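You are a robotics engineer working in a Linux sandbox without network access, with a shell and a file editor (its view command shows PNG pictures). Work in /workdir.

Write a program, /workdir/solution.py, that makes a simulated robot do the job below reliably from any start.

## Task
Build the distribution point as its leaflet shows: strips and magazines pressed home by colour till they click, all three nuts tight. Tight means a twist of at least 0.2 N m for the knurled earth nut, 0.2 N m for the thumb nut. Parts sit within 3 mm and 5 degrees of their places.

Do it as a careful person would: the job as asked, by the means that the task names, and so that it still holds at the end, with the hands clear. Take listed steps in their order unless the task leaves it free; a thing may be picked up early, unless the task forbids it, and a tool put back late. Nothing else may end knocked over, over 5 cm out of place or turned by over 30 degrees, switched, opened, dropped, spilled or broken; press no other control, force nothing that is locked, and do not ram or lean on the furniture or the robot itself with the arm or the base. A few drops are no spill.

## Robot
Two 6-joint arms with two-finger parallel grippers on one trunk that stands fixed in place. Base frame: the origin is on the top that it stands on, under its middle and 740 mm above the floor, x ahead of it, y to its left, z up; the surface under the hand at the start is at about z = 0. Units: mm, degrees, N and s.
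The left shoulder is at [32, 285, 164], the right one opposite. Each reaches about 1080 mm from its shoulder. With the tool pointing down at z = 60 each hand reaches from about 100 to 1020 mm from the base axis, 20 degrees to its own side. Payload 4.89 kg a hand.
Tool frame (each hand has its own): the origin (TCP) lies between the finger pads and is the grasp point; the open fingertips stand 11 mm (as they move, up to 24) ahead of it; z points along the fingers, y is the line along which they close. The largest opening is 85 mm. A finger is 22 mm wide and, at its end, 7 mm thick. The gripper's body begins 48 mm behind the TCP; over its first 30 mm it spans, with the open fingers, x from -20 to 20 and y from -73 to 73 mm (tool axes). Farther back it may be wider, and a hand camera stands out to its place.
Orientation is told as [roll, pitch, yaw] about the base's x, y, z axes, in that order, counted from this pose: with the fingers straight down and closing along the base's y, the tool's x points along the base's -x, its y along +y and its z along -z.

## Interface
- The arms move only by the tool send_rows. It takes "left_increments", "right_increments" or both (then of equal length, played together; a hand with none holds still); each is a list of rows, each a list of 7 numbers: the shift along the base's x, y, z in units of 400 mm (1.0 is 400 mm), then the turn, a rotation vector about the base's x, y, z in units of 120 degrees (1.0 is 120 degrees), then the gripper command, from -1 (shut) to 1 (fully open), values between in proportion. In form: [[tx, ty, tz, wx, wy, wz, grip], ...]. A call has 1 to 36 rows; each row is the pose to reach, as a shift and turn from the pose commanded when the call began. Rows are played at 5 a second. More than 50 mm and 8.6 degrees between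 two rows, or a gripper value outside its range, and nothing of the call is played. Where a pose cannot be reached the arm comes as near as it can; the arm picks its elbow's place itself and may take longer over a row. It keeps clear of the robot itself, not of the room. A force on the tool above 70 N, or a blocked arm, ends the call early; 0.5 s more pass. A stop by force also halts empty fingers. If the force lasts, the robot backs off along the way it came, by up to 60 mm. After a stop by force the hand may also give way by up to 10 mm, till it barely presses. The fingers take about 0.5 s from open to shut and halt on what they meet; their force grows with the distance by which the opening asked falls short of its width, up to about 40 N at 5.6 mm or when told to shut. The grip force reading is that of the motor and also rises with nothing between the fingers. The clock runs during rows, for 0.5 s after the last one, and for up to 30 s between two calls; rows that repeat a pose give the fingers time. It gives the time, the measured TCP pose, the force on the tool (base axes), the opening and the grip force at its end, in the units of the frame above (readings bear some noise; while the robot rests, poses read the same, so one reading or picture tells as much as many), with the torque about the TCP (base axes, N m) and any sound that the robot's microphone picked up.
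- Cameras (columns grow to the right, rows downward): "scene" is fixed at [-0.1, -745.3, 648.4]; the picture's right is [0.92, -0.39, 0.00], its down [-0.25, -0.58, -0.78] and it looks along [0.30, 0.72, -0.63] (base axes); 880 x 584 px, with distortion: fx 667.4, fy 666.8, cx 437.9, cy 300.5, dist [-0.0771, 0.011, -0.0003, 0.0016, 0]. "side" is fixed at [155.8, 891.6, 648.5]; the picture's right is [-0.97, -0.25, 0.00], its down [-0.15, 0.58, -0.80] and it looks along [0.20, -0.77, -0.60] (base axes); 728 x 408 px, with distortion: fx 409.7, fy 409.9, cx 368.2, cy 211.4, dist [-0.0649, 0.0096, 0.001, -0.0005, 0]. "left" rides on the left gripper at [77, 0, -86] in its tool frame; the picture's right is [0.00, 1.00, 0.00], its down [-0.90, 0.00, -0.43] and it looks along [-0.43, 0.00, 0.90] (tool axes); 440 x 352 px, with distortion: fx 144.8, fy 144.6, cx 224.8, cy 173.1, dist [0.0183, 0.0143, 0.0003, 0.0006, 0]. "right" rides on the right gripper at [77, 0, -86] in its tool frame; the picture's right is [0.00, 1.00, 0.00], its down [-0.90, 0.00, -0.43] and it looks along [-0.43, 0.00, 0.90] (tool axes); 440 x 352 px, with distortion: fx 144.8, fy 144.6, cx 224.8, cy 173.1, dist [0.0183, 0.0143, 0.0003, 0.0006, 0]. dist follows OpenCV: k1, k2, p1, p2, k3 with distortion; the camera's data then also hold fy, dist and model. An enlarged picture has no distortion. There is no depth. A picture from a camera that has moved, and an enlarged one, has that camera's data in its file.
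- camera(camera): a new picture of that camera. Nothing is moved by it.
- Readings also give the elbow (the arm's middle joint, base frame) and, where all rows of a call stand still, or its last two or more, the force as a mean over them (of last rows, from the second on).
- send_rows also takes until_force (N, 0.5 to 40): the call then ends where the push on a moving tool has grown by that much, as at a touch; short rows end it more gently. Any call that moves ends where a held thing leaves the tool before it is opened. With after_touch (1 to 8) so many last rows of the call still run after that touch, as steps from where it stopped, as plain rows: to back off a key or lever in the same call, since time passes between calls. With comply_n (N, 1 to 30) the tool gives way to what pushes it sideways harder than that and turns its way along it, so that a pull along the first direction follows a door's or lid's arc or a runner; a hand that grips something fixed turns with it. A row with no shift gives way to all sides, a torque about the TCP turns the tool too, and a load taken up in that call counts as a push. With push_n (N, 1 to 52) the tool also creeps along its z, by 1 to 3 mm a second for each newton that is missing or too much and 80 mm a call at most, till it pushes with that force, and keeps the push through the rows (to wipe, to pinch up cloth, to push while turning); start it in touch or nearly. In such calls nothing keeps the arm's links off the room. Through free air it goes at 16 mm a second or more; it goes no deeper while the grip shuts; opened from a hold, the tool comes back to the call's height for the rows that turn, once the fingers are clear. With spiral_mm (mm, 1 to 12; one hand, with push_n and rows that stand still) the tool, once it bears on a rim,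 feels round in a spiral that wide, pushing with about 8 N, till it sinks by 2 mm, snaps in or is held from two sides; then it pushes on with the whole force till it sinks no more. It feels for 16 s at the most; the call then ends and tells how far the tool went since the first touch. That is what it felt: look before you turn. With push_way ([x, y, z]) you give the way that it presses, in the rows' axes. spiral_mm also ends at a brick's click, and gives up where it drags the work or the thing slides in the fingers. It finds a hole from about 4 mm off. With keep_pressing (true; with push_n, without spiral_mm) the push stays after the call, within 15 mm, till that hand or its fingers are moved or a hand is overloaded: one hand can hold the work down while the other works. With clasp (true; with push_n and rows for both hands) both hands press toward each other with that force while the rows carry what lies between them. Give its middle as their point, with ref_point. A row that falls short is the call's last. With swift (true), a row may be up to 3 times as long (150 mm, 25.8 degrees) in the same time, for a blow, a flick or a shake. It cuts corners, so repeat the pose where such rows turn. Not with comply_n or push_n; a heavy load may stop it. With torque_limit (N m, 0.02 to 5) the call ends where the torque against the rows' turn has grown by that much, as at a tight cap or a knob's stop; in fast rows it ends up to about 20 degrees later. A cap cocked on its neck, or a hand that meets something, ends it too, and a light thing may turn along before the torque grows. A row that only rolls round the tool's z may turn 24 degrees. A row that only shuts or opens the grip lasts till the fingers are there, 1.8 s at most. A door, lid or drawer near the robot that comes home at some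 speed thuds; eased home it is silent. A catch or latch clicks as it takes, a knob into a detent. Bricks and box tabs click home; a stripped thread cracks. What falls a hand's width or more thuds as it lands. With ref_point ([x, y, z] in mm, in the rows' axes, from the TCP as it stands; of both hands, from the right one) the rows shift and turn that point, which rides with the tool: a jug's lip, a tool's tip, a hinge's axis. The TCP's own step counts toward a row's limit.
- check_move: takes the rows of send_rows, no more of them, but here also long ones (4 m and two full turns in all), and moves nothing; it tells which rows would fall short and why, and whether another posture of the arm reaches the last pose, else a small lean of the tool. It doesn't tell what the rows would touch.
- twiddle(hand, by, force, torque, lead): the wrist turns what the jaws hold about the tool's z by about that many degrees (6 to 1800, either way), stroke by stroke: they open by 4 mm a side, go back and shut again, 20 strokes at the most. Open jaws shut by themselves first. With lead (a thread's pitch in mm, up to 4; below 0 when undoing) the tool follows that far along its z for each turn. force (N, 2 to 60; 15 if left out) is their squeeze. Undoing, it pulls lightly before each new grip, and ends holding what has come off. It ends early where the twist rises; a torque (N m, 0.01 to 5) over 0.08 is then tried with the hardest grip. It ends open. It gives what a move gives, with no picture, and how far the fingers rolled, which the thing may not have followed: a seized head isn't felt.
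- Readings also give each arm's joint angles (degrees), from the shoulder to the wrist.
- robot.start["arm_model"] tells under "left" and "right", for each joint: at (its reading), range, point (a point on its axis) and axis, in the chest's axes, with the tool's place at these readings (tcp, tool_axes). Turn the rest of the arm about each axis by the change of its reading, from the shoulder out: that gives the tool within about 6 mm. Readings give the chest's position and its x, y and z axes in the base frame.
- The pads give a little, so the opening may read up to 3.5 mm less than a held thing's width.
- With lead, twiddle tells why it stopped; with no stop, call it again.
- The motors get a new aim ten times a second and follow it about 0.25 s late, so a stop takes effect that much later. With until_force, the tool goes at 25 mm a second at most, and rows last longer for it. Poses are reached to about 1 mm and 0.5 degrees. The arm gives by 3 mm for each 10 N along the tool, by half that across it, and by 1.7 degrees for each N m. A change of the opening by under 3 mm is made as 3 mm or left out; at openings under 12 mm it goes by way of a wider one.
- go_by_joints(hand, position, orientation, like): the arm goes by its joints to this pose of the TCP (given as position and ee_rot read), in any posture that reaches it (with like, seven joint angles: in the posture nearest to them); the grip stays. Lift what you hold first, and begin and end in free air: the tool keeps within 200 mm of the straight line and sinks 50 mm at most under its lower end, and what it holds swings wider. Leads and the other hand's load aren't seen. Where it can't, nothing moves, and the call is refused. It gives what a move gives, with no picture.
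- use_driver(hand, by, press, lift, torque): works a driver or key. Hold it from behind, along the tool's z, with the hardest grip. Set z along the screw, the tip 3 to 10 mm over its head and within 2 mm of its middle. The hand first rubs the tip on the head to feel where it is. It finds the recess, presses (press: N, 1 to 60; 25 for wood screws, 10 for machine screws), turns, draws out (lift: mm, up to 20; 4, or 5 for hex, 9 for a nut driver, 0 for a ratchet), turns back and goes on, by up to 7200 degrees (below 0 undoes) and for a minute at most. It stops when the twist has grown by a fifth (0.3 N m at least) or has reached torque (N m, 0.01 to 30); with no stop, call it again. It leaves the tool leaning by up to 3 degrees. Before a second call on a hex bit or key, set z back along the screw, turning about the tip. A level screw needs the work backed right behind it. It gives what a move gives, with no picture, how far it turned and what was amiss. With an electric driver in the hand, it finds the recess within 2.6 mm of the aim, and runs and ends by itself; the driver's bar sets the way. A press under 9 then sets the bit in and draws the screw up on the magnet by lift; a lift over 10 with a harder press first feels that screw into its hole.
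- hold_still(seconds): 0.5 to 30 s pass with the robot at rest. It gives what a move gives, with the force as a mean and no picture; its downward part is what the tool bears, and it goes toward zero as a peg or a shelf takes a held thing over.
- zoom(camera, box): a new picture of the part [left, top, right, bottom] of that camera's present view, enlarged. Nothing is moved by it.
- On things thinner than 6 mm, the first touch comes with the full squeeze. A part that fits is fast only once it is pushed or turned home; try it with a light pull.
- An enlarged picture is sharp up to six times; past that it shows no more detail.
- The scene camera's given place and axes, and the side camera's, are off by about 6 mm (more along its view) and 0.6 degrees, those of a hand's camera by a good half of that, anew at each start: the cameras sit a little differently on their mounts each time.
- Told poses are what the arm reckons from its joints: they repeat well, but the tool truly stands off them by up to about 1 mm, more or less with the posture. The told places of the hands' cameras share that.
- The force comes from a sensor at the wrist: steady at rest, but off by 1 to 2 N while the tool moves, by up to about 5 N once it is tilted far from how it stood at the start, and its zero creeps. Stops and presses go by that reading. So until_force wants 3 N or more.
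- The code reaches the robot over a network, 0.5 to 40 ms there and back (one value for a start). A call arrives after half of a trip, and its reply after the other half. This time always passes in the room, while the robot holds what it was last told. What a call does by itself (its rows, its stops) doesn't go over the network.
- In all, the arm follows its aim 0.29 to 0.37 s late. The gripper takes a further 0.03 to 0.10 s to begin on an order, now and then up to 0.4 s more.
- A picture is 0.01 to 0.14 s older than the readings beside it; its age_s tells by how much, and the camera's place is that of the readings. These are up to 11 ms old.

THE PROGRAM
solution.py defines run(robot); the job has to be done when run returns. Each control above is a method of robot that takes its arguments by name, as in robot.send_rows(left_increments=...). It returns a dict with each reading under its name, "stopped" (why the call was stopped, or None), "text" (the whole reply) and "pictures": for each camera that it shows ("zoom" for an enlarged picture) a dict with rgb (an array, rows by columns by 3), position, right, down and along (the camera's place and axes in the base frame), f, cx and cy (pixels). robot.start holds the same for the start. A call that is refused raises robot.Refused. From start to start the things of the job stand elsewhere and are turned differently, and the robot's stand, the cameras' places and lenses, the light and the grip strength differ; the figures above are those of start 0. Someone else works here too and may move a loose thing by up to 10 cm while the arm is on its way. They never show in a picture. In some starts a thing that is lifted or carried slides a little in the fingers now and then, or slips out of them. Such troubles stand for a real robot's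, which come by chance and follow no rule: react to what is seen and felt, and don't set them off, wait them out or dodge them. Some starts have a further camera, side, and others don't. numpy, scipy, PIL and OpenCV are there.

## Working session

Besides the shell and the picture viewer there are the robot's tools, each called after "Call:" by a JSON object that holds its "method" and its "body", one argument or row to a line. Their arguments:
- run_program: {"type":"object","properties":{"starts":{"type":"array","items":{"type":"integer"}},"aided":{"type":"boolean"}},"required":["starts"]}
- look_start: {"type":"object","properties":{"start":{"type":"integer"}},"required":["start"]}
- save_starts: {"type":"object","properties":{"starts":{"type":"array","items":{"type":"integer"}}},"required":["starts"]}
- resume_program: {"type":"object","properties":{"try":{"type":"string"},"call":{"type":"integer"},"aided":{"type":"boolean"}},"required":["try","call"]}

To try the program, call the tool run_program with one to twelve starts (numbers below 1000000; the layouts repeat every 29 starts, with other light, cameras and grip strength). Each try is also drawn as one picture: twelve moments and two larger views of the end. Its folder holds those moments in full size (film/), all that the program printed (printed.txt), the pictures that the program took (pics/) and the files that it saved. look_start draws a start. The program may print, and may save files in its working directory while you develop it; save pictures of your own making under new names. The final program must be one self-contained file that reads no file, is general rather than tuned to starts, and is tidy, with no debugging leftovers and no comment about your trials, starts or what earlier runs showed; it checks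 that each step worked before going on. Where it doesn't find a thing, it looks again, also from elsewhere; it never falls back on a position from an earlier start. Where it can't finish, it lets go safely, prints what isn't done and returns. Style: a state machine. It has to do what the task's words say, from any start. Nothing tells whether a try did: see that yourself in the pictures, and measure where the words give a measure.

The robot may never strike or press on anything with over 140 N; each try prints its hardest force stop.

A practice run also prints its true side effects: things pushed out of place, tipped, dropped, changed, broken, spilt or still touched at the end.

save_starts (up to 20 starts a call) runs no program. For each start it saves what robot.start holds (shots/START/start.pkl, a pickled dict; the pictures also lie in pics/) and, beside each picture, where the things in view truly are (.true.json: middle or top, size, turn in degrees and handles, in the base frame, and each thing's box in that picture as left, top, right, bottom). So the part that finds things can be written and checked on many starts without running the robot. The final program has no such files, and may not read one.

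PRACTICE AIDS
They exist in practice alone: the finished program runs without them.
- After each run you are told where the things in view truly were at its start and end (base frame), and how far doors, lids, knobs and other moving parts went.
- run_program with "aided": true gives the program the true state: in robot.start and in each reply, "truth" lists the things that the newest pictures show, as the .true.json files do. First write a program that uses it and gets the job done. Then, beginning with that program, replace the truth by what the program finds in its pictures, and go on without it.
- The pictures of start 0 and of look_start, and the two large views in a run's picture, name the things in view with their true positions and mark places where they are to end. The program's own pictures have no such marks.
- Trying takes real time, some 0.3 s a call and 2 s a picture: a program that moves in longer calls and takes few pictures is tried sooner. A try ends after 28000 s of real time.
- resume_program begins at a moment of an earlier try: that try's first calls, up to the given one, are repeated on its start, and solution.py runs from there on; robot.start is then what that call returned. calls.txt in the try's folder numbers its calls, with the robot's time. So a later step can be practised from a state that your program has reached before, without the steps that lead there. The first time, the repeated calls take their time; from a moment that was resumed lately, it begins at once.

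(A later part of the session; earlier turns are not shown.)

```bash
cd /workdir/dev; cat sl.py; ls ../runs/029_start36 | head; grep -n "twiddle" ../runs/029_start36/calls.txt | head -20; echo; grep -n "twiddle" ../runs/028_start78/calls.txt
```

```text
import sys,re,glob
# sl.py run [from to] [all]   : notes only, or everything with 'all'
f=glob.glob(f'/workdir/runs/{sys.argv[1]}/log.txt')[0]
a=int(sys.argv[2]) if len(sys.argv)>2 else 0; b=int(sys.argv[3]) if len(sys.argv)>3 else 10**9; full=len(sys.argv)>4; n=0
for e in open(f).read().split('\n'):
    m=re.match(r'#(\d+)',e) or re.search(r'see (\d+)_',e) or re.search(r'call=(\d+)',e)
    if m: n=int(m.group(1))
    if not a<=n<=b or not e or (not full and not e.startswith('##')) or 'STATE choose' in e: continue
    for x,y in [("_increments",""),("the force on the tool changed by as much as was asked","FORCE"),("the commanded pose now lies on the row's line, as far along as the tool got",""),("the commanded pose is now the measured one","=meas"),("send_rows ",""),("position: ","p"),("ee_rot: ","r"),("mean force: ","mF"),("finger_force: ","ff"),("force: ","F"),("moment: ","M"),("width: ","w"),("time_s: ","t"),("'",""),(", ",","),(".0,",","),(".0]","]"),("stopped in row","STOP"),("## ",""),("-0.0 ","0 "),("-0.0]","0]"),("-0.0,","0,"),(" 0.0 "," 0 "),("[0.0 ","[0 "),("measure_","")]: e=e.replace(x,y)
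    if full and sys.argv[4]!='j': e=re.sub(r'joint angles: \[[^\]]*\];?','',e); e=re.sub(r'; F\[[^\]]*\]; mF','; mF',e)
    print(e.strip())
calls.txt
film
film.png
fits.pkl
log.txt
ov
pics
printed.txt
solution.py
137:137 213.2 s twiddle
140:140 284.6 s twiddle
143:143 303.6 s twiddle
591:591 1004.8 s twiddle
594:594 1075.8 s twiddle
597:597 1095.1 s twiddle
627:627 1209.7 s twiddle
630:630 1280.1 s twiddle
633:633 1350.2 s twiddle
636:636 1420.7 s twiddle
639:639 1491.0 s twiddle
642:642 1561.8 s twiddle
645:645 1632.6 s twiddle
648:648 1702.8 s twiddle
651:651 1773.6 s twiddle
654:654 1845.1 s twiddle
657:657 1915.6 s twiddle
660:660 1986.0 s twiddle
663:663 2056.3 s twiddle
666:666 2126.8 s twiddle

154:154 228.7 s twiddle
157:157 298.8 s twiddle
160:160 318.1 s twiddle
649:649 1193.5 s twiddle
652:652 1263.4 s twiddle
655:655 1282.3 s twiddle
686:686 1388.3 s twiddle
689:689 1458.2 s twiddle
692:692 1478.1 s twiddle
```

```bash
cd /workdir/dev; cat b_things.py
```

```text
# ------------------------------------------------------------------------------------------------ things
# Each thing's frame has its origin under its middle as it stands upright, x along its length.

ROW_Y = {"green": -12.0, "orange": 26.0, "blue": 64.0}     # the strips' rows across the case
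STUD_Y, POST_X, SLOT_X = -60.0, 87.0, 65.0
FLOOR, WALL_TOP, STUD_TOP, POST_TOP, COVER_TOP = 4.5, 31.0, 45.0, 98.0, 54.0
POST_TIPS = [(POST_X, 0, POST_TOP), (-POST_X, 0, POST_TOP)]
DETOUR = 40.0       # the cost of a grip after which a part has to be set down as it lay
HAND_GAP = 46.0     # between two hands along a part that both hold
HANDLE = (-34.45, 34.45, -6.7, 6.7, COVER_TOP, 74.3)


def case_solid(colour, fine):
    boxes = [(-106, 106, -94, 94, 0, FLOOR, "grey"), (-106, 106, 90.1, 94, 0, WALL_TOP, "grey"),
             (-53, 53, -94, -90.1, 0, WALL_TOP, "grey"), (-106, 106, -94, -90.1, 0, 11.1, "grey"),
             (-35.8, 35.8, STUD_Y - 10.3, STUD_Y + 10.3, 1, 20.7, "grey")]
    boxes += mirrored([(102.1, 106, -94, 94, 0, WALL_TOP, "grey"), (77, 106, -94, -90.1, 0, WALL_TOP, "grey"),
                       (52.35, 65.7, -27.8, 80, 1, 20.9, "grey")], x=True)
    boxes += [(-52, 52, y - 7, y + 7, 3, FLOOR, stripe) for stripe, y in ROW_Y.items()]
    cylinders = [(0, STUD_Y, 3, 10, STUD_TOP - 1.2, "brass")]
    for x in (POST_X, -POST_X):
        cylinders += [(x, 0, 2.9, 20, POST_TOP - 1.6, "grey"), (x, 0, 6, 1, 29.4, "grey")]
    if fine:
        boxes += mirrored([(52.6, 66.1, y - 13.5, y + 13.5, 19, 29.4, "grey~") for y in ROW_Y.values()], x=True)
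        boxes += mirrored([(24, 34.5, STUD_Y + s * 7, STUD_Y + s * 10.5, 10, 25, "grey~") for s in (1, -1)], x=True)
    return Solid(boxes, cylinders, spacing=3.0)


def strip_solid(colour, fine):
    boxes = [(-62, 62, -10, 10, 0, 19.8, colour)] + mirrored([(-52, 52, 3, 9, 19, 24.6, colour)], y=True)
    return Solid(boxes + mirrored([(-51.3, 51.3, 3, 9, 24.5, 31.4, "white")], y=True), spacing=1.5)


def magazine_solid(colour, fine):
    boxes = [(-57.75, 57.75, -10.95, 10.95, 10.7, 27.4, colour), (-48, 48, -2.6, 2.6, 1.6, 11, "brass"),
             (-46.7, 46.7, -1.5, 1.5, 0.1, 11, "brass")]
    boxes += mirrored([(52.2, 57.75, -10.95, 10.95, 0, 11, colour)], x=True)
    if fine:
        boxes += [(-53, 53, -6.45, 6.45, 27, 27.8, "black")]
        boxes += [(10.4 * i - 50.55, 10.4 * i - 43.05, -5.15, 5.15, 27, 28.5, "white") for i in range(10)]
    else:
        boxes += [(-52, 52, -6, 6, 27, 28, "white")]
    return Solid(boxes, spacing=1.5)


def bar_solid(colour, fine):
    screws = (-30, -21, 21, 30)
    boxes = [(-35.75, 35.75, -6.85, 6.85, 0, 12, colour)] + [(x - 1.5, x + 1.5, -6.9, 6.9, 4.5, 7.5, "black~") for x in screws]
    return Solid(boxes, [(x, 0, 2.95, 11, 12.1, "white") for x in screws], [(0, 0, z, 3.8) for z in (-0.2, 12)], spacing=1.0)


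def grommet_solid(colour, fine):
    boxes = mirrored([(-15.9, 15.9, 2.55, 7.45, 0, 19.2, colour)], y=True) + [(-11.6, 11.6, -4, 4, 0, 19.2, colour)]
    return Solid(boxes, spacing=1.0)


def nut_solid(colour, fine):
    cylinders = [(0, 0, 13, 5.3, 15.4, colour), (0, 0, 8, 0, 6, colour)]
    return Solid(cylinders=cylinders, rings=[(0, 0, z, 3.3) for z in (-0.3, 15.9)], spacing=1.0)


def cover_solid(colour, fine):
    """The cover's opaque parts: its rim, corner posts, handle and the rings round its holes."""
    boxes = mirrored([(102.8, 106.25, -94.25, 94.25, 0, 7.8, colour)], x=True)
    boxes += mirrored([(-106.25, 106.25, 90.8, 94.25, 0, 7.8, colour)], y=True)
    boxes += mirrored([(102.8, 106.25, 90.8, 94.25, 0, COVER_TOP, colour)], x=True, y=True)
    rings = [(x, 0, COVER_TOP + 0.1, r) for x in (POST_X, -POST_X) for r in (3.9, 9.35)]
    return Solid(boxes + [(*HANDLE, colour)], rings=rings, spacing=2.0)


@dataclasses.dataclass(frozen=True)
class Kind:
    """What all things of one kind have in common."""
    name: str
    solid: typing.Callable      # makes its shape from a colour, in fine or in coarse detail
    patch: tuple                # by which it is noticed from above: length, width, height, and breadth of its border
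    rests: tuple = ((0, 0, 1),)     # its own axes that may point up as it lies on the table
    width: float = 0.0          # between the fingers, as it stands upright
    tips: float = 3.0           # how far over its underside the fingertips stay
    entry: float = 0.0          # how far over its seat it first meets the case
    inside: float = 0.0         # how far over its seat it is surely past that rim
    push: float = 10.0          # the force that takes it home
    snaps: bool = False         # it clicks home, and is long enough for two hands


FACES = ((0, 0, 1), (0, 1, 0), (0, -1, 0), (0, 0, -1))
CASE = Kind("case", case_solid, (212, 188, 10, 9))
COVER = Kind("cover", cover_solid, CASE.patch, width=14, tips=59, entry=14, inside=5)
BAR = Kind("bar", bar_solid, (72, 15, 8, 8), FACES, width=14, tips=2, entry=23, inside=2)
NUT = Kind("nut", nut_solid, (24, 24, 9, 12), ((0, 0, 1), (1, 0, 0), (0, 0, -1)), width=26, tips=4, entry=11, inside=8.5)
GROMMET = Kind("grommet", grommet_solid, (32, 17, 11, 9), ((0, 0, 1), (0, 1, 0), (1, 0, 0)), width=15, entry=20, inside=14, push=18)
STRIP = Kind("strip", strip_solid, (120, 24, 16, 12), FACES, width=20, entry=9, inside=4.5, push=32, snaps=True)
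MAGAZINE = Kind("magazine", magazine_solid, STRIP.patch, FACES, width=22, tips=6, entry=11, inside=5, push=32, snaps=True)


class Thing:
    """A thing of the job: its shape, its seat in the case, and where it is believed to be.

    A hold is its pose in the frame of the tool that has it; a grip is the tool's pose in its frame.
    """

    def __init__(self, name, kind, colour, seat=(0, 0, 0)):
        self.name, self.kind, self.colour, self.seat = name, kind, colour, shift(*seat)
        self.solid, self.sketch = kind.solid(colour, True), kind.solid(colour, False)
        self.halo = "black" if kind is COVER else colour        # the shade that should not go on round it
        low, high = self.solid.bounds
        self.size, self.middle = high - low, (low + high) / 2
        top = COVER_TOP if kind is COVER else high[2]
        blocks = [(low[0], high[0], low[1], high[1], 0, top, "~")] + [(*HANDLE, "~")] * (kind is COVER)
        self.block = self.sketch if kind is STRIP else self.solid if kind is CASE else Solid(blocks)
        hull = lattice(*[np.linspace(a, b, 2 + int((b - a) / 30)) for a, b in zip(low, (*high[:2], top))]).reshape(-1, 3)
        self.hull = np.c_[hull, np.zeros(len(hull))]
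        self.rim = np.c_[self.solid.points, np.zeros(len(self.solid.points))][::1 + len(self.solid.points) // 300]
        self.pose = None        # in the base frame, while it lies loose
        self.score = 0.0        # how well it matched the picture there
        self.last_place = None  # where to look first when it is lost
        self.seated = False     # it sits at its seat, or (a nut) on its thread
        self.tight = False      # a nut has taken the torque
        self.done = False
        self.fitted = 0         # how many parts it has taken in

    def lose(self, at):
        self.pose, self.score, self.last_place = None, 0.0, apply(at, self.middle)[:2]

    def take_in(self, part):
        """From now on the part's edges help to tell where this thing is."""
        self.solid = self.solid.joined(part.solid, *part.seat[:3, 3])
        self.sketch = self.sketch.joined(part.sketch, *part.seat[:3, 3])
        self.fitted += 1

    def is_over(self, case, at):
        """Whether with that pose it stands upright in the way into its seat."""
        offset = inv(case @ self.seat) @ at
        lined_up = self.kind is NUT or abs(offset[1, 0]) < 0.05
        return lined_up and offset[2, 2] > 0.99 and np.linalg.norm(offset[:2, 3]) < 2.5 and offset[2, 3] < self.kind.inside

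    def resting(self, up):
        """Its pose with the given axis of its own upward and its middle over the origin of the table."""
        up = np.asarray(up, float)
        along = Z if up[0] or up[1] and self.kind is NUT else X
        lying = pose(np.array([along, np.cross(up, along), up]))
        return shift(z=abs(up @ self.size) / 2) @ lying @ pose(at=-self.middle)

    def doubt(self, up):
        """How much better it has to match to be taken to lie with that axis upward.

        On its head a long part shows little of itself; the fuller the case, the less can be mistaken for it.
        """
        return 0.15 * (up[2] < -0.5) if self.kind.snaps else 0.02 * (up[2] < 0.5) - 0.01 * self.fitted

    def aligned(self, at, axis, direction, middle):
        """The pose after the least turn that lays its axis along the direction, with its middle at that point."""
        turned = Rotation.align_vectors([direction], [at[:3, :3] @ axis])[0].as_matrix() @ at[:3, :3]
        return pose(turned, middle - turned @ self.middle)

    def rolled(self, at, degrees):
        """The pose after a turn about its own length."""
        return at @ pose(at=self.middle) @ turn(X, degrees) @ pose(at=-self.middle)

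    def squared(self, hold):
        """The hold once the pads have lined it up between them."""
        if self.kind is NUT:
            hold = hold @ turn(Z, math.degrees(math.atan2(-hold[1, 0], hold[1, 1])))
        return self.aligned(hold, nearest_axis(hold[1, :3]), Y, apply(hold, self.middle) * (1, 0, 1))

    def width(self, hold):
        """The opening of the fingers in that hold."""
        closing = np.abs(hold[1, :3]).argmax()
        return self.kind.width if closing == 1 else self.size[closing]

    def rest_in(self, hold):
        """Of its axes that can point up when it is set down from that hold, the one nearest to its top."""
        axes = np.vstack([self.kind.rests, np.negative(self.kind.rests)])
        return max(axes, key=lambda axis: min(-hold[2, :3] @ axis, 0.55) + 0.01 * axis[2])

    def can_go_in(self, hold):
        return abs(hold[1, 1]) > 0.8 and -hold[2, 2] > (0.9 if self.kind is NUT else 0.55)

    def grip(self, up, yaw=0.0, along=0.0, lean=0.0, tilt=0.0):
        """A grip from the side of that axis.

        The tool leans about the line along which its fingers close, and tilts across that line.
        """
        tips = (self.kind.tips if up[2] > 0 else 3.0) + np.abs(np.sin(np.radians([lean, tilt]))) @ (11, 19)
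        at_tips = inv(self.resting(up)) @ shift(along, 0, tips) @ turn(Z, yaw) @ turn(X, tilt) @ turn(Y, lean) @ TOOL_DOWN
        return at_tips @ shift(z=-fingertip(self.width(inv(at_tips))))

    def tipping_grip(self, up, new_up, side):
        """A grip that leans halfway between two of its axes, so that it can be set down with either one upward."""
        ahead, closing = -unit(up + new_up), side * np.cross(up, new_up)
        tips = self.middle + sum(axis * (9.3 - abs(axis @ self.size) / 2) for axis in (up, new_up))
        at_tips = pose(np.c_[np.cross(closing, ahead), closing, ahead], tips)
        return at_tips @ shift(z=-fingertip(self.width(inv(at_tips))))

    @functools.cache
    def grips(self, up):
        """(cost, grip) for the ways to pick it up with that axis upward; those that get it no nearer to upright cost most."""
        kind, up, upright = self.kind, np.array(up), up[2] > 0
        yaws, alongs, leans, tilts = (0, 180), (0,), (0, 15, -15, 30, -30, 45, -45)[:7 if upright else 5], (0, 12, -12, 22, -22)
        if kind is NUT:
            yaws, leans = range(0, 360, 30 if up[2] else 180), (0,)
        elif kind is COVER:
            leans, tilts = leans[:5], (0,)
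        elif kind is BAR:
            alongs = (0, 10, -10, 24, -24)
        elif kind.snaps:
            alongs = (0, 12, -12, 30, -30, 45, -45) if upright else (8, -8, 23, -23, 38, -38)
        tilts = [tilt for tilt in tilts if abs(up @ self.size) - 3 - 28 * abs(math.sin(math.radians(tilt))) > 3]
        options = []
        if not upright and not kind.snaps:
            options = [(0.0, turn(Z, spin) @ self.tipping_grip(up, new_up, side))
                       for spin in range(0, 360, 30 if kind is NUT and up[2] else 360) for side in (1, -1)
                       for new_up in ([Z] if up[2] == 0 else [X] if kind is NUT else [Y, -Y])]
        for yaw, along, lean, tilt in itertools.product(yaws, alongs, leans, tilts):
            off_middle = HAND_GAP - abs(along) if kind.snaps and up[1] else abs(along)
            cost = abs(lean) / 3 + abs(tilt) / 1.5 + off_middle / 3 + DETOUR * (not upright and not kind.snaps)
            options.append((cost, self.grip(up, yaw, along, lean, tilt)))
        return options


def make_parts():
    """The parts in the leaflet's order."""
    parts = [Thing("earth bar", BAR, "brass", (0, STUD_Y, 22)), Thing("earth nut", NUT, "brass", (0, STUD_Y, 34))]
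    ends = (("first", 1), ("second", -1))
    parts += [Thing(f"{name} grommet", GROMMET, "black", (end * SLOT_X, -92, 12)) for name, end in ends]
    parts += [Thing(f"{colour} {kind.name}", kind, colour, (0, y, z))
              for kind, z in ((STRIP, 22), (MAGAZINE, 43)) for colour, y in ROW_Y.items()]
    parts += [Thing("cover", COVER, "grey", (0, 0, 32))]
    return parts + [Thing(f"{name} thumb nut", NUT, "black", (end * POST_X, 0, 32 + COVER_TOP)) for name, end in ends]
```

```bash
cd /workdir/dev; python3 sl.py 029_start36 586 598 all | cut -c1-620; echo -------; python3 sl.py 029_start36 610 637 all | cut -c1-620
```

```text
#586 R {right: 2r [-0.4,-1,1.4,0.5,0.2,0.3,-1]} -> t936.4; p[414.3,2.5,140]; r[0.1,-0.6,64.1]; F[-0.1,0.9,-0.3]; M[-0.11,-0.02,-0.02]; w25.5; ff32.7;
see 587_215 hold first thumb nut* q=0.79 like=0.00/0.0 d=[0 0 0 0 0 0.1] at=[415.0 2.5 112.7] yaw=61.3 up=[0 0 1] px=5.0 cpu=0.1
see 588_216 seat case q=0.55 like=0.00/0.0 d=[0.1 0.2 1.1 0.1 0 -0.1] at=[338.0 44.7 1.1] yaw=-28.9 up=[0 0 1] px=2.8 cpu=0.7
#589 R {right: 2r [-0.7,0.1,-0.6,-0.1,0.1,-0.2,-1]} -> t938.8; p[412.8,3.3,138.9]; r[0.4,-0.2,63.6]; F[0.2,0.5,-0.4]; M[-0.06,0.03,0]; w25.5; ff32.8;
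STATE press first thumb nut right t=939 call=589 way=(33,42) hold=[0 -0.1 -0.2 0.1 0.5 32.8]
#590 R {right: 12r [0,0,-31.1,0,0,0,-1],until_force: 6.0} -> t941.1; p[413.5,2.9,119.3]; r[0.3,-0.2,63.6]; F[0.4,0.5,0.4]; M[-0.1,0,0.03]; w25.2; ff32.7;  STOP 9 (right hand): FORCE;
sink 6.0 -> height 4.35 side [-0.5 0.3]
height 4.35
STATE tighten first thumb nut right t=941 call=590 way=(33,42) hold=[0 -0.1 -0.2 0.1 0.5 32.8]
#591 R twiddle {hand: right,by: 1080,force: 15,torque: 0.3,lead: 1.0} -> t1004.8; p[411.5,1.2,115.6]; r[0.2,0.2,-116.2]; mF[0.66,0.46,-0.26]; M[-0.05,0.02,-0.01]; w38.5; ff0.0;  fingers rolled: 1080.0; strokes: 7
#592 R {right: 24r [1.7,1.4,-0,-0.5,-0.2,169,-0.1]} -> t1010.2; p[413.1,2.5,115.9]; r[0.1,-0.2,53.1]; F[0.3,-0.2,-0.4]; M[0.03,0.04,-0.01]; w38.5; ff0.0;
#593 R {right: 3r [0.1,0.1,0,-0,-0,10.8,-0.1]} -> t1011.5; p[413.5,2.7,115.9]; r[-0.3,0.1,63.8]; F[0.1,0.1,-0.1]; M[0,0.02,-0.01]; w38.5; ff0.1;
#594 R twiddle {hand: right,by: 1080,force: 15,torque: 0.3,lead: 1.0} -> t1075.8; p[412.2,1.2,112.4]; r[0.2,0,-115.6]; mF[0.1,0.29,-0.2]; M[-0.03,0.01,-0.01]; w38.5; ff0.0;  fingers rolled: 1080.0; strokes: 7
#595 R {right: 24r [1.1,1.4,-0,-0.3,0,168.4,-0.1]} -> t1081.2; p[413,2.6,112.3]; r[0.3,-0.3,52.8]; F[0.1,0.2,-0.3]; M[-0.01,0,-0.01]; w38.5; ff0.0;
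#596 R {right: 3r [0.1,0.1,0,-0,-0,10.8,-0.1]} -> t1082.5; p[412.9,2.5,112.9]; r[0.3,-0.3,63.5]; F[0,0.4,-0.7]; M[-0.05,0.01,-0.02]; w38.5; ff0.2;
#597 R twiddle {hand: right,by: 1080,force: 15,torque: 0.3,lead: 1.0} -> t1095.1; p[413.3,2.4,113.1]; r[0.1,-0.3,41.5]; mF[0.04,0.33,-0.39]; M[-0.03,0.01,-0.02]; w38.5; ff0.1;  fingers rolled: 8.0; strokes: 2; stopped: the twist at the wrist rose to the torque asked for
#598 R {right: 13r [-0.1,-0.2,35,0,0,0,-0.1],until_force: 12.0} -> t1098.3; p[413.2,2.5,148.3]; r[0.1,-0.3,41.5]; F[0,0,-0.3]; M[0,-0.01,-0.02]; w38.5; ff0.1;
-------
#610 R {right: 1r [0,0,0,0,0,0,-1]} -> t1118.3; p[519.3,40.5,27.7]; r[-0.1,0.3,7.2]; mF[0.41,0.22,-0.01]; M[0.01,0.03,-0.01]; w25.9; ff32.7;
see 611_222 learn_hold second thumb nut q=0.54 like=0.00/0.0 d=[0.1 0 0.4 0.1 1.1 0] at=[519.2 40.2 -0.1] yaw=7.2 up=[0 0 1] px=5.2 cpu=0.0
#612 R {right: 5r [0,0,70,0,0,0,-1]} -> t1120.0; p[519.2,40.5,97.6]; r[-0.1,0.3,7.2]; F[0.1,-0.1,-0.4]; M[0.02,0.01,-0.03]; w25.9; ff33.3;
see 613_223 hold second thumb nut* q=0.83 like=0.00/0.0 d=[0 0 0 0 -0.1 0] at=[519.0 40.2 70] yaw=7.2 up=[0 0 1] px=5.2 cpu=0.1
STATE carry second thumb nut right t=1120 call=613 way=(0,42) hold=[0.1 0 0.4 0.1 1.0 0]
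#614 R check_move {right: 15r [-258.1,46.9,49.9,0.7,-0.7,83.4,-1]} -> every row is in reach
#615 R {right: 16r [-258.1,46.9,49.9,0.7,-0.7,83.4,-1]} -> t1124.7; p[260.9,87.4,147.3]; r[0.1,-0.5,90.7]; F[0.1,0,0.1]; M[0,0,-0.01]; w25.9; ff32.8;
see 616_224 lying case q=0.73 like=0.76/0.9 d=[-0.2 0.2 0.7 0.1 -0.4 -0.1] at=[337.8 44.4 0.7] yaw=-29.4 up=[0 0 1] px=0.9 cpu=4.6
see 617_225 hold second thumb nut* q=0.66 like=0.00/0.0 d=[0 0 0 0 -0.1 -0] at=[261.5 86.9 119.2] yaw=90.7 up=[0 0 1] px=5.2 cpu=0.1
#618 R check_move {right: 9r [-0.2,0.2,-36.1,0.6,2,-183.1,-1]} -> every row is in reach
STATE line_up second thumb nut right t=1125 call=618 way=(0,42) hold=[0.1 0 0.4 0 0.9 -0]
#619 R {right: 2r [-0.2,0.2,-4.1,0.4,-0.3,-0.1,-1]} -> t1131.3; p[260.8,88,143.1]; r[-0.2,-1.1,90.6]; F[0,-0.2,-0.2]; M[0.04,-0.01,-0.01]; w25.9; ff32.7;
#620 R {right: 2r [0,0,-4.1,0,0,0,-1]} -> t1132.4; p[260.7,87.9,139.1]; r[-0.2,-1.1,90.6]; F[-0.2,0.3,0.2]; M[-0.03,-0.05,0]; w25.9; ff32.6;
see 621_226 hold second thumb nut* q=0.66 like=0.00/0.0 d=[0 0 0 0 -0.1 -0] at=[261.4 87.7 111.2] yaw=90.7 up=[0 0 1] px=5.2 cpu=0.1
see 622_227 seat case q=0.61 like=0.00/0.0 d=[-0.3 -0.2 0.7 0.1 0 0.1] at=[337.3 44.8 0.6] yaw=-29.3 up=[0 0 1] px=2.7 cpu=0.8
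#623 R {right: 2r [-0,-0.4,0.2,-0.1,0.4,-0,-1]} -> t1135.0; p[260.8,87.9,139.2]; r[0.3,-0.9,90.6]; F[-0.3,0,0]; M[0.01,-0.05,-0.01]; w25.9; ff32.9;
STATE press second thumb nut right t=1135 call=623 way=(0,42) hold=[0.1 0 0.4 0 0.9 -0]
#624 R {right: 12r [0,0,-31.1,0,0,0,-1],until_force: 6.0} -> t1137.0; p[260.9,88.2,125.8]; r[0.3,-0.9,90.6]; F[0.2,0.3,0.5]; M[-0.02,0.03,0]; w25.9; ff32.5;  STOP 7 (right hand): FORCE;
sink 6.0 -> height 10.65 side [-0.5 0.9]
#625 R {right: 8r [0,0,-18.8,0,0,0,-1],until_force: 12.0} -> t1138.3; p[260.9,88.2,125.3]; r[0.3,-0.9,90.6]; F[0,0.1,-0.5]; M[-0.01,-0.01,-0.01]; w25.9; ff32.4;  STOP 4 (right hand): FORCE;
sink 12.0 -> height 10.15 side [-0.5 0.9]
#626 R {right: 2r [0,0,0,0,0,0,-1],push_n: 10,spiral_mm: 3,push_way: [0,0,-1]} -> t1145.8; p[259.8,84.5,113.2]; r[-0.4,-1,90.6]; mF[0,0.38,6.83]; M[-0.01,-0.03,-0.01]; w25.5; ff32.5;  the right tool went since the first touch: [-1.2,-3.8,-11.9]; STOP 2 (right hand): it sank and bears again,or is held from two sides; =meas
height -1.95
STATE tighten second thumb nut right t=1146 call=626 way=(0,42) hold=[0.1 0 0.4 0 0.9 -0]
#627 R twiddle {hand: right,by: 1080,force: 15,torque: 0.3,lead: 1.0} -> t1209.7; p[259.8,85.8,116.2]; r[0.4,0.8,-89.7]; mF[0,-0.08,-0.23]; M[0.03,-0.02,-0.02]; w38.5; ff0.0;  fingers rolled: 1080.0; strokes: 7
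#628 R {right: 25r [0.1,-1.3,-0,-0.8,-1.4,169.9,-0.1]} -> t1215.4; p[260,83.6,115.6]; r[0.3,-0.2,80.3]; F[-0.1,0,0]; M[0.01,-0.01,-0.02]; w38.5; ff0.1;
#629 R {right: 3r [0,-0.1,0,-0,-0,10.4,-0.1]} -> t1216.6; p[260.1,83.6,115.6]; r[0.3,-0.3,90.5]; F[0,0.1,0.2]; M[0.01,0,-0.02]; w38.5; ff0.0;
#630 R twiddle {hand: right,by: 1080,force: 15,torque: 0.3,lead: 1.0} -> t1280.1; p[260.3,87.1,114.9]; r[0.2,-0.3,-89.1]; mF[0.14,-0.11,0.13]; M[0.02,0.01,-0.02]; w38.5; ff0.0;  fingers rolled: 1080.0; strokes: 7
#631 R {right: 24r [-0.3,-2.5,-0,-0.3,0.3,168.9,-0.1]} -> t1285.5; p[260.3,84.4,114.3]; r[0,-0.2,79.6]; F[0,0.1,0.2]; M[-0.01,0,-0.01]; w38.5; ff0.0;
#632 R {right: 3r [-0,-0.2,0,0,-0,10.8,-0.1]} -> t1286.8; p[260.3,84.3,114.3]; r[0,-0.2,90.4]; F[0,-0.3,0.2]; M[0.06,0,-0.02]; w38.5; ff0.2;
#633 R twiddle {hand: right,by: 1080,force: 15,torque: 0.3,lead: 1.0} -> t1350.2; p[260.4,86.1,112.8]; r[-0.4,-0.1,-89.5]; mF[0.31,-0.2,0.11]; M[0.05,0.03,-0.01]; w38.5; ff0.0;  fingers rolled: 1080.0; strokes: 7
#634 R {right: 25r [-0.4,-1.6,-0,0.6,-0.1,169.7,-0.1]} -> t1355.8; p[260.1,84.3,112.4]; r[0.2,0.2,80.2]; F[-0.2,-0.2,-0.1]; M[0.04,-0.03,-0.02]; w38.5; ff0.1;
#635 R {right: 3r [-0,-0.1,0,0,-0,10.4,-0.1]} -> t1357.1; p[260.1,84.2,112.3]; r[-0.1,0,90.4]; F[-0.1,-0.1,-0.2]; M[0.03,-0.02,-0.02]; w38.5; ff0.0;
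#636 R twiddle {hand: right,by: 1080,force: 15,torque: 0.3,lead: 1.0} -> t1420.7; p[260.1,86.3,110.3]; r[0.5,-0.2,-89.5]; mF[-0.21,-0.08,-0.08]; M[0.03,-0.02,-0.01]; w38.5; ff0.0;  fingers rolled: 1080.0; strokes: 7
#637 R {right: 25r [-0.1,-1.8,-0,-0.8,0.2,169.7,-0.1]} -> t1426.4; p[260.1,84.5,109.8]; r[0,-0.1,80]; F[-0.1,0.1,0.1]; M[0.01,-0.01,-0.02]; w38.5; ff0.0;
```

```bash
cd /workdir/dev; cat e_room.py
```

```text
# -------------------------------------------------------------------------------------------------- room

TABLE_X, TABLE_Y = np.arange(-100, 760, 5.0), np.arange(-1400, 1000, 5.0)
BACK_LEAN = math.radians(25)    # leaflets that stand at the back lean away at least this far
BACK_TOP = 270.0
WALL = 668.0                    # the arms stay before this x, behind which a wall may stand
APART = 18.0                    # the least distance between the two arms
AMPLE = 12.0                    # so much room to spare is as good as any
HOVER = 70.0                    # how far before a grip the hand stops to look
GAUGE = 14.0                    # how far over the case's first touch a part is lined up
STROKE = 180.0                  # how far the wrist rolls in one stroke on a nut
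STRAY = 250.0                   # how far a part may be from where it was lost
LIKELY, SURE = 0.66, 0.8        # scores of a thing that is seen from afar
HOOKS = [(0, 73), *itertools.product((-84, 84), (-73, -30, 30, 73)), (-45, -73), (45, -73)]     # free spots by the case's walls
PARKS = [np.array([azimuth, 330.0, 520.0, 90.0, 90.0, 0.0]) for azimuth in (35, 80, 5, 120, 155, 20, 55)]


class Way(typing.NamedTuple):
    """A way to pick a part up: by which arm, with which of its grips, and how far the fingers open for it."""
    arm: Arm
    number: int
    grip: np.ndarray
    opening: float
    merit: float = 0.0


class Room:
    """What is known of the table and the things on it, and how the arms can move among them."""

    def __init__(self, robot):
        self.arms = Arm(robot, "right"), Arm(robot, "left")
        self.case, self.parts = Thing("case", CASE, "grey"), make_parts()
        self.things = [self.case, *self.parts]
        self.parked = {arm: [arm.body(arm.tool_pose(park), 50) for park in PARKS] for arm in self.arms}
        self.cells = lattice(TABLE_X, TABLE_Y, [0.0])[:, :, 0]
        self.bare = np.zeros(self.cells.shape[:2], np.uint8)    # the table is known to be clear of anything else
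        self.foot = np.full(len(TABLE_Y), 450.0)                # where that ends at the back, for each y
        self.bumps = []                                         # (arm, tool) where a move was blocked
        self.barred = []                                        # (arm, tool) that the robot refused for the present part

    def other(self, arm):
        return self.arms[arm is self.arms[0]]

    def placed(self):
        """The things that lie on the table or sit in the case, with their poses."""
        if self.case.pose is not None:
            yield from ((part, self.case.pose @ part.seat) for part in self.parts if part.seated)
        yield from ((thing, thing.pose) for thing in self.things if thing.pose is not None)

    def ground(self, thing, at):
        """A level frame under the thing's middle: on the table, or on the floor of the case if it is in there."""
        frame, case = level_frame(thing, at), self.case
        inside = thing is not case and case.pose is not None and (np.abs(inv(case.pose) @ frame)[:2, 3] < case.size[:2] / 2).all()
        return shift(z=FLOOR * inside - frame[2, 3]) @ frame

    def settled(self, thing, at):
        """The nearest pose in which the thing lies flat on the ground."""
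        up = nearest_axis(at[2, :3])
        return thing.aligned(at, up, Z, self.ground(thing, at)[:3, 3] + Z * abs(up @ thing.size) / 2)

    def lies_flat(self, thing):
        return np.less(gap(thing.pose, self.settled(thing, thing.pose)), (4, 5)).all()

    def footprint(self, thing, at, margin):
        """A map of the table's cells that lie within the margin of the thing."""
        corners = (apply(at, thing.solid.corners)[:, 1::-1] - (TABLE_Y[0], TABLE_X[0])) / 5
        hull = cv2.convexHull(corners.round().astype(np.int32))
        cells = cv2.fillConvexPoly(np.zeros_like(self.bare), hull, 1)
        return cv2.polylines(cells, [hull], True, 1, 1 + round(margin / 2.5))

    def note_bare(self, cells):
        self.bare |= cells
        blocked = cv2.dilate(self.bare, np.ones((24, 1)), anchor=(0, 0)) == 0
        blocked[TABLE_X < 450], blocked[-1] = False, True
        self.foot = TABLE_X[blocked.argmax(0)]

    def sought(self):
        """The loose things whose places are not surely known."""
        held = [arm.part for arm in self.arms]
        return [thing for thing in self.things if not thing.seated and thing not in held and thing.score < SURE]

    def doubt_round(self, place):
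        """The loose parts round a place where one was lost may have been moved by it."""
        for part in self.parts:
            if part.pose is not None and math.dist(part.pose[:2, 3], place) < STRAY:
                part.score = min(part.score, LIKELY)

    def may_hold(self, patch, x, y):
        """Whether a thing of this patch may lie there: on the table, and not where one as large is sure to be."""
        near = np.linalg.norm(self.cells[..., :2] - (x, y), axis=2) < patch[0] / 2 + 30
        claims = [thing.block.distance(apply(inv(at), [(x, y, 5)]))[0] < 4 for thing, at in self.placed()
                  if thing.kind.patch >= patch and thing.score >= SURE]
        return self.bare[near].mean() > 0.15 and not any(claims)

    def shows_twin(self, part, eye, point):
        """Whether the line of sight through the point meets a fitted part that could be taken for this one."""
        twins = [(thing, inv(at)) for thing, at in self.placed() if thing.seated and thing.colour == part.colour == "black"]
        return any(thing.block.first_hit(apply(back, [eye]), apply(back, [2 * point - eye]), 2.0)[0][0] >= 0 for thing, back in twins)

    def landed(self, part, at, eye):
        """The pose after the part has come along the line of sight from the eye, till the table or a thing bears it."""
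        way = unit(apply(at, part.middle) - eye)
        for distance in range(-70, 120, 2):
            rim = moved(part.rim, pose(at=way * distance) @ at)
            if min(rim[:, 2].min(), self.from_things(rim, part)) < -3:      # a thing that it only grazes does not
                break
        return pose(at=way * (distance - 4)) @ at

    def note_sighting(self, like, at, score):
        """Takes it that a thing like this one lies there, unless a better or larger one is known to, or a leaflet."""
        area = self.footprint(like, at, 0)
        if score < SURE and (area & (self.cells[..., 0] > self.foot + 60)).any():
            return
        rivals = [thing for thing in self.things if thing.pose is not None
                  and (self.footprint(thing, thing.pose, 0) & area).sum() > 0.5 * min(area.sum(), thing.size[0] * thing.size[1] / 25)]
        if any((thing.kind.patch, thing.score) > (like.kind.patch, score) for thing in rivals):
            return
        for thing in rivals:
            thing.pose, thing.score = None, 0.0
        twins = [thing for thing in self.sought() if (thing.kind, thing.colour) == (like.kind, like.colour) and thing.score < score]
        if twins:
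            self.note_pose(min(twins, key=lambda twin: twin.score), at, score)

    def note_pose(self, thing, at, score):
        thing.pose, thing.score = at, score
        if score >= SURE:
            self.note_bare(self.footprint(thing, at, 15))

    # room to spare

    def from_back(self, balls):
        """How far the balls are from the wall and from what stands before it."""
        x, y, z, radius = balls[balls[:, 0] + balls[:, 3] > self.foot.min() - 40].T[:, :, None]
        ahead = np.maximum((self.foot[::2] - x) * math.cos(BACK_LEAN) + z * math.sin(BACK_LEAN), z - BACK_TOP)
        distance = np.minimum(np.hypot(np.maximum(ahead, 0), np.maximum(np.abs(y - TABLE_Y[::2]) - 5, 0)), WALL - x)
        return (distance - radius).min(initial=99.0)

    def from_things(self, balls, but):
        nearest = 99.0
        balls = balls[balls[:, 2] - balls[:, 3] < 150]
        for thing, at in self.placed():
            if thing is not but and len(balls):
                local = apply(inv(at), balls[:, :3])
                near = (np.abs(local - thing.middle) - thing.size / 2).max(1) - balls[:, 3] < 30
                if near.any():
                    nearest = min(nearest, (thing.block.distance(local[near]) - balls[near, 3]).min())
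        return nearest

    def spare(self, arm, tool, opening, part=None, hold=None, other=None, careful=False):
        """The room to spare at a pose, up to AMPLE; below 0 the arm cannot be there.

        The part rides in the hand if its hold is given, and other holds the balls of the other arm.
        A careful move may bring the fingers close to things and the part into touch with them.
        """
        stance = arm.stance(tool)
        if arm.slack(stance) < 0:
            return arm.slack(stance) - 50
        inner, fore, wrist = arm.links(stance)
        hand = moved(hand_balls(round(opening)), tool)
        load = moved(part.hull, tool @ hold) if part and hold is not None else hand[:0]
        outer = np.vstack([hand, load, wrist])
        low = np.vstack([hand, wrist]) if careful else outer
        things = min(self.from_things(low, part), 99 if careful else (low[:, 2] - low[:, 3]).min())
        if len(load) and not careful and self.case.pose is not None:
            things = min(things, part.block.distance(apply(inv(tool @ hold) @ self.case.pose, POST_TIPS)).min())
        gaps = [AMPLE, 2 * arm.slack(stance), 4 * (things - 0.5) if careful else things - 8,
                self.from_back(np.vstack([outer, fore])) - 6, ball_gap(np.vstack([outer, fore, inner]), TRUNK) - 10,
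                ball_gap(wrist, inner) - 30, ball_gap(np.vstack([hand, load]), inner) - 19,
                ball_gap(np.vstack([hand[hand[:, 3] > 0], load]), fore) - 17]
        for poses, within in ((self.bumps, (45, 20)), (self.barred, (25, 10))):
            gaps += [-1.5 for whose, where in poses if whose is arm and np.less(gap(tool, where), within).all()]
        if other is not None:
            gaps.append(ball_gap(np.vstack([outer, fore, inner]), other) - APART)
        return min(gaps)

    def park_rooms(self, arm, tools, part, hold):
        """For each of the other arm's parks, the room that it leaves this one to take the part to those poses."""
        balls = np.vstack([arm.body(tool, 40, part, hold) for tool in tools])
        return [min(AMPLE, ball_gap(balls, body) - APART) for body in self.parked[self.other(arm)]]

    def spare_for(self, arm, poses, part):
        """The least room for a careful step through (tool, opening, hold) poses, with the other arm parked."""
        least = AMPLE
        for tool, opening, hold in poses:
            least = min(least, self.spare(arm, tool, opening, part, hold, careful=True))
            if least < 0:
                return least
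        return min(least, max(self.park_rooms(arm, [poses[0][0], poses[-1][0]], part, poses[0][2])))

    # routes

    @staticmethod
    def routes(start, end, short, tries):
        """Lists of stances that lead from one stance to another: the plain ones, then so many tries at others."""
        if short:
            yield [start, end]
        for height in (250, 330, 430, 560, 0):
            first, last = (np.r_[s[:2], max(s[2], height), s[3:]] for s in (start, end))
            yield [start, first, last, end]
            for reach in (0.92 * min(start[1], end[1]), 330, 240, 450):
                near, far = (np.r_[s[0], reach, s[2:]] for s in (first, last))
                yield [start, first, (near + far) / 2, last, end]
                yield [start, first, near, far, last, end]
                yield [start, near, far, last, end]
                yield [start, first, near, far, end]
                yield [start, near, far, end]
        dice = np.random.default_rng(0)
        for _ in range(tries):
            first, last = (s + dice.normal(0, (15, 110, 0, 10, 10, 25)) + (0, 0, dice.uniform(0, 250), 0, 0, 0)
                           for s in (start, end))
            yield [start, first, last, end]

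    def free_paths(self, arm, goal, opening, balls, tries):
        """The routes to the goal, as poses, that keep clear of things and of the other arm's balls."""
        def spare(tool, other=balls):
            return self.spare(arm, tool, opening, arm.part, arm.hold, other)

        least = min(0.0, spare(arm.at), spare(goal, None)) - 2
        if spare(goal) < least:
            return
        for stances in self.routes(arm.stance(arm.at), arm.stance(goal), gap(arm.at, goal)[0] < 110, tries):
            if all(spare(arm.tool_pose(stance)) >= least for stance in stances[1:-1]):
                path = [arm.tool_pose(stance) for stance in arm.sweep(stances)]
                if all(spare(tool) >= least for tool in path[::-1]):
                    yield path

    def travel(self, arm, goal, opening=None):
        """Takes the tool to the goal through free air, with the other arm where it stands."""
        other = self.other(arm)
        balls = other.body(other.at, other.opening, other.part, other.hold)
        for count, path in enumerate(itertools.islice(self.free_paths(arm, goal, max(arm.opening, opening or 0), balls, 150), 8)):
            refused = arm.refusal(path)
            if refused is None:
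                return self.follow(arm, path, opening)
            self.barred.append((arm, refused if count < 7 else goal))
        raise Trouble(f"no free way was found for the {arm.side} arm")

    def require(self, arm, tools):
        """Makes sure that the robot will take the arm on to these poses, which are near it."""
        refused = arm.refusal(tools)
        if refused is not None:
            self.barred.append((arm, refused))
            raise Trouble(f"the {arm.side} arm would come too near the robot")

    def follow(self, arm, path, opening):
        """Plays a route; where something blocks it, the arm goes back a little and keeps away from there."""
        try:
            arm.follow(path, opening)
        except Bump:
            reached = int(np.argmin([np.dot(gap(arm.at, tool), (1, 6)) for tool in path]))
            self.bumps.append((arm, path[min(reached + 1, len(path) - 1)]))
            arm.slide(path[max(reached - 2, 0)])
            raise

    def make_way(self, arm, tools):
        """Parks the other arm clear of these poses and, if it can be, of a plain route to the last of them."""
        other, rooms = self.other(arm), self.park_rooms(arm, tools, arm.part, arm.hold)
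        parks = [other.tool_pose(park) for park in PARKS]
        there = [gap(park, other.at)[0] < 20 for park in parks]
        order = sorted(range(len(PARKS)), key=lambda k: -rooms[k] - 8 * (there[k] and rooms[k] > 4))
        roomy = [k for k in order if rooms[k] >= 0] or order[:1]
        passable = (k for k in roomy if any(self.free_paths(arm, tools[-1], arm.opening, self.parked[other][k], 0)))
        for k in itertools.chain(passable, roomy):
            with contextlib.suppress(Trouble):
                return None if there[k] else self.travel(other, parks[k])
        self.travel(arm, arm.tool_pose(PARKS[0]))
        self.travel(other, parks[order[0]])

    def vantages(self, spot, height, wanted_yaw):
        """(arm, tool) for the poses from which a camera looks straight down on the spot, the best first."""
        options = []
        for arm, yaw in itertools.product(self.arms, range(0, 360, 45)):
            tool = on_table(*spot, yaw) @ shift(CAMERA[0, 3], 0, height) @ TOOL_DOWN
            room = self.spare(arm, tool, FULL_OPENING, arm.part, arm.hold)
            if room >= 0:
                sight = chain((*spot, 0), (*spot, height), 0, 12)
                room = min(room, max(self.park_rooms(arm, [tool], arm.part, arm.hold)),
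                           ball_gap(sight, arm.links(arm.stance(tool))[0]) / 4 + 2)
                cost = abs(wrap(yaw - wanted_yaw)) / 30 + arm.stance(tool)[1] / 150 + 6 * bool(arm.part)
                options.append((room - cost, arm, tool))
        return [option[1:] for option in sorted(options, key=lambda option: -option[0])]

    # grips

    def hover_over(self, arm, tool, part, hold):
        """A pose near the tool's in which the part hangs higher than the case, wherever that stands, and its room."""
        outward = unit((tool[:3, 3] - arm.column * arm.mirror) * (1, 1, 0))
        hovers = [pose(at=outward * aside + Z * (POST_TOP + 22 - part.seat[2, 3])) @ tool
                  for aside in ((0,) if part.kind is COVER else (0, -45, 45))]
        rooms = []
        for hover in hovers:
            rooms.append(self.spare_for(arm, [(step, part.kind.width, hold) for step in (hover, tool)], part))
            if rooms[0] >= 4:
                break
        return hovers[np.argmax(rooms)], max(rooms)

    def seat_options(self, arm, part, hold):
        """(merit, yaw) for the ways round in which the arm can fit the part with this hold, the best first."""
        options = []
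        for yaw in range(0, 360, 30 if part.kind is NUT else 180):
            tool = self.case.pose @ part.seat @ turn(Z, yaw) @ inv(hold)
            poses = fitting_poses(part, tool, hold)
            rolls = [arm.stance(p[0])[5] for p in poses]
            room = self.spare_for(arm, poses, part) if np.abs(np.diff(rolls)).max() < 90 else -1
            if room >= 0:
                room = min(room, self.hover_over(arm, tool, part, hold)[1])
            if room >= 0:
                options.append((room - abs(rolls[0] - arm.stance(arm.at)[5]) / 90, yaw))
        return sorted(options, reverse=True)

    def is_roomy(self, part):
        """Whether an arm has room to fit the part without leaning far."""
        holds = [inv(part.grip(Z, lean=lean)) for lean in ((0,) if part.kind is NUT else (0, 30, -30))]
        return any(merit > 2 for hold in holds for arm in self.arms for merit, _ in self.seat_options(arm, part, hold))

    def best_pick(self, part, at, busy, setbacks, least=-math.inf):
        """The best way to pick the part up from that pose, or None if none has the least merit.

        busy is the arm that last worked; setbacks are counted by arm and by way.
        """
        up, options = nearest_axis(at[2, :3]), []
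        for arm, (number, (cost, grip)), extra in itertools.product(self.arms, enumerate(part.grips(tuple(up))), (16, 9, 5.5)):
            cost += (16 / extra) ** 2 - 1 + (arm is not busy) + 12 * setbacks[arm, number] + 3 * setbacks[arm]
            options.append((cost, Way(arm, number, grip, min(part.width(inv(grip)) + extra, FULL_OPENING))))
        best, seats = None, {}
        for cost, way in sorted(options, key=lambda option: option[0]):
            if least > AMPLE - cost - 2:
                break
            arm, tool, hold, back = way.arm, at @ way.grip, part.squared(inv(way.grip)), shift(z=-HOVER / 2)
            poses = [(tool, way.opening, None), (tool @ back, way.opening, None),
                     (shift(z=lift_of(part)) @ tool, part.width(hold), hold), (tool @ back @ back, way.opening, None)]
            room = self.spare_for(arm, poses, part)
            if room < 0:
                continue
            if up[2] > 0:
                if way[:2] not in seats:
                    seats[way[:2]] = self.seat_options(arm, part, hold)
                cost += 3 - min(3, seats[way[:2]][0][0]) if seats[way[:2]] else DETOUR
            sight = chain((tool @ CAMERA)[:3, 3], apply(at, part.middle), 0, 20)
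            cost += 6 * (self.from_things(sight, part) < 0)
            cost += abs(arm.stance(tool)[5] - arm.stance(arm.at)[5]) / 120 + arm.stance(tool)[1] / 300
            if room - cost > least:
                best, least = way._replace(merit=room - cost), room - cost
        return best

    def touches(self, thing, way):
        """Poses from which shut fingers can draw the thing that way: on a part's top, or behind the case's wall."""
        frame = level_frame(thing, thing.pose)
        offsets = [(0, 0), (0, 5), (0, -5), (thing.size[0] / 4, 0), (-thing.size[0] / 4, 0)]
        if thing is self.case:
            offsets = sorted(HOOKS, key=lambda hook: -unit(frame[:3, :2] @ hook) @ way)[:3]
        for offset in offsets:
            above, below = apply(inv(thing.pose) @ frame, [[(*offset, 50)], [(*offset, -50)]])
            top = 50 - 100 * np.nan_to_num(thing.block.first_hit(above, below)[1][0], posinf=0.5)
            yield from (frame @ shift(*offset, top + fingertip(0)) @ turn(Z, spin) @ TOOL_DOWN for spin in range(0, 360, 45))

    def drags(self, thing, distances):
        """(arm, tool, way) for the free ways to draw the thing along, the shortest first."""
        at = thing.pose
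        for distance, yaw in itertools.product(distances, range(0, 360, 30)):
            way = turn(Z, heading(at) + yaw)[:3, 0] * distance
            steps = [pose(at=way * share) for share in np.linspace(0, 1, distance // 10 + 1)]
            gaps = [self.from_things(moved(thing.rim, step @ at), thing) for step in steps]
            if min(gaps) > min(gaps[0], 2) - 1 and self.bare[self.footprint(thing, steps[-1] @ at, 15) > 0].mean() > 0.9:
                free = ((arm, tool, way) for tool in self.touches(thing, way) for arm in self.arms
                        if self.spare_for(arm, [(step @ tool, 0, None) for step in (*steps, shift(z=HOVER))], thing) > 2
                        and (thing is not self.case or self.spare(arm, shift(z=3) @ tool, 0, careful=True) > 2))
                yield from itertools.islice(free, 1)

    def best_shift(self):
        """The shortest of the ways to draw the case along that make most of its empty seats roomy, if any helps."""
        def roomy(way):
            self.case.pose = pose(at=way) @ start
            return sum(self.is_roomy(part) for part in self.parts if not part.done)

        start, drags = self.case.pose, [(None, None, 0 * Z), *self.drags(self.case, (30, 45))]
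        best = max(drags, key=lambda drag: roomy(0.85 * drag[2]))
        self.case.pose = start
        return best if best[0] else None

    def best_drag(self, part, tries):
        """A way to draw the part along, if possible one that soon lets it be gripped; each further try takes another."""
        useful, others = [], []
        for arm, tool, way in self.drags(part, (40, 70, 100)):
            if self.best_pick(part, pose(at=0.7 * way) @ part.pose, arm, collections.Counter(), -AMPLE):
                useful.append((arm, tool, way))
            else:
                others.insert(0, (arm, tool, way))
            if len(useful) > tries:
                break
        options = useful or others
        return options[tries % len(options)] if options else None

    def meetings(self, giver):
        """(merit, giver's tool, taker's grip) for ways to pass the giver's part on a quarter turn nearer to upright."""
        taker, part, hold = self.other(giver), giver.part, giver.hold
        held_at = inv(hold)[0, 3]
        along = held_at - math.copysign(HAND_GAP, held_at)
        side = nearest_axis(-hold[2, :3] * (0, 1, 1))
        across = -giver.mirror[1] * Y
        options = []
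        for top, yaw, tilt, swing, x, y, z in itertools.product([(0, 1, 0), (0, -1, 0)] if side[2] else [(0, 0, 1)], (0, 180),
                                                                (45, 30, 60), (0, 25, -25), (330, 260), (0, -120, 120), (250, 330)):
            cost = abs(tilt - 45) / 10 + abs(swing) / 15 + (x != 330) + abs(y) / 100 + (z != 250)
            options.append((cost, top, yaw, tilt, swing, x, y, z))
        found = []
        for cost, top, yaw, tilt, swing, x, y, z in sorted(options):
            sine, cosine = math.sin(math.radians(tilt)), math.cos(math.radians(tilt))
            new_side, new_top = Z * cosine - across * sine, Z * sine + across * cosine
            turned = np.c_[new_side, new_top, np.cross(new_side, new_top)] @ np.array([side, top, np.cross(side, top)])
            at = on_table(x, y, swing) @ pose(turned, z * Z)
            given, grip = at @ inv(hold), part.grip(top, yaw, along)
            taken, back = at @ grip, shift(z=-HOVER)
            giving, taking = part.width(hold) + 18, part.width(inv(grip)) + 20
            apart = ball_gap(giver.body(given, giving), taker.body(taken, taking))
            room = min(self.spare(giver, given, giving, part, hold), self.spare(giver, given @ back, giving), 4 * apart,
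                       self.spare(taker, taken, taking, part, inv(grip)), self.spare(taker, taken @ back, taking))
            if room >= 0:
                cost += abs(taker.stance(taken)[5]) / 120 + 5 * (top[2] and not self.seat_options(taker, part, inv(grip)))
                found.append((room - cost, given, grip))
            if len(found) == 6:
                break
        return sorted(found, key=lambda option: -option[0])

    def free_spots(self, arm, tries):
        """Poses in which the arm can set its part down with room round it; each further try begins elsewhere."""
        part, hold = arm.part, arm.hold
        taken = np.bitwise_or.reduce([self.footprint(thing, at, 10) for thing, at in self.placed()])
        free = self.bare & ~taken & (self.cells[..., 0] > 120) & (self.cells[..., 0] < self.foot - 30)
        spots = self.cells[::8, ::8][free[::8, ::8] > 0]
        wanted, opening = (330, (0, -150, 150)[tries % 3], 0), min(part.width(hold) + 12, FULL_OPENING)
        for x, y, _ in sorted(spots, key=lambda spot: np.linalg.norm(spot - wanted)):
            for yaw in np.roll((0, 180, 90, 270, 45, 225, 135, 315), tries):
                at = on_table(x, y, yaw) @ part.resting(part.rest_in(hold))
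                tool = at @ inv(hold)
                poses = [(tool, opening, hold), (tool @ shift(z=-HOVER), opening, None), (shift(z=lift_of(part)) @ tool, opening, hold)]
                if free[self.footprint(part, at, 20) > 0].all() and self.spare_for(arm, poses, part) > 3:
                    yield at

    def best_spot(self, arm, tries):
        """A free spot for the arm's part, if possible one from which it can well be picked up for its next step."""
        best, least = None, AMPLE - DETOUR
        for count, at in enumerate(self.free_spots(arm, tries)):
            way = self.best_pick(arm.part, at, arm, collections.Counter(), least)
            if way or best is None:
                best, least = at, way.merit + 2 if way else least
            if least > -5 or count > (20 if at[2, 2] > 0.5 or least > AMPLE - DETOUR else 200):
                break
        if best is None:
            raise Trouble("no free spot was found for it")
        return best


def level_frame(thing, at):
    """An upright frame at the thing's middle, with x along its length."""
    return pose(turn(Z, heading(at))[:3, :3], apply(at, thing.middle))


def fitting_poses(part, tool, hold):
    """(tool, opening, hold) for the poses that the hand goes through as it fits a part with the tool there."""
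    strokes = [(tool @ turn(Z, roll), 38, None) for roll in np.linspace(-10, STROKE + 3, 7) if part.kind is NUT]
    return [(shift(z=z) @ tool, part.kind.width, hold) for z in (part.kind.entry + GAUGE, 0)] + strokes


def lift_of(part):
    """How far a part is raised straight up before it is carried."""
    return 25.0 if part.kind is COVER else HOVER
```

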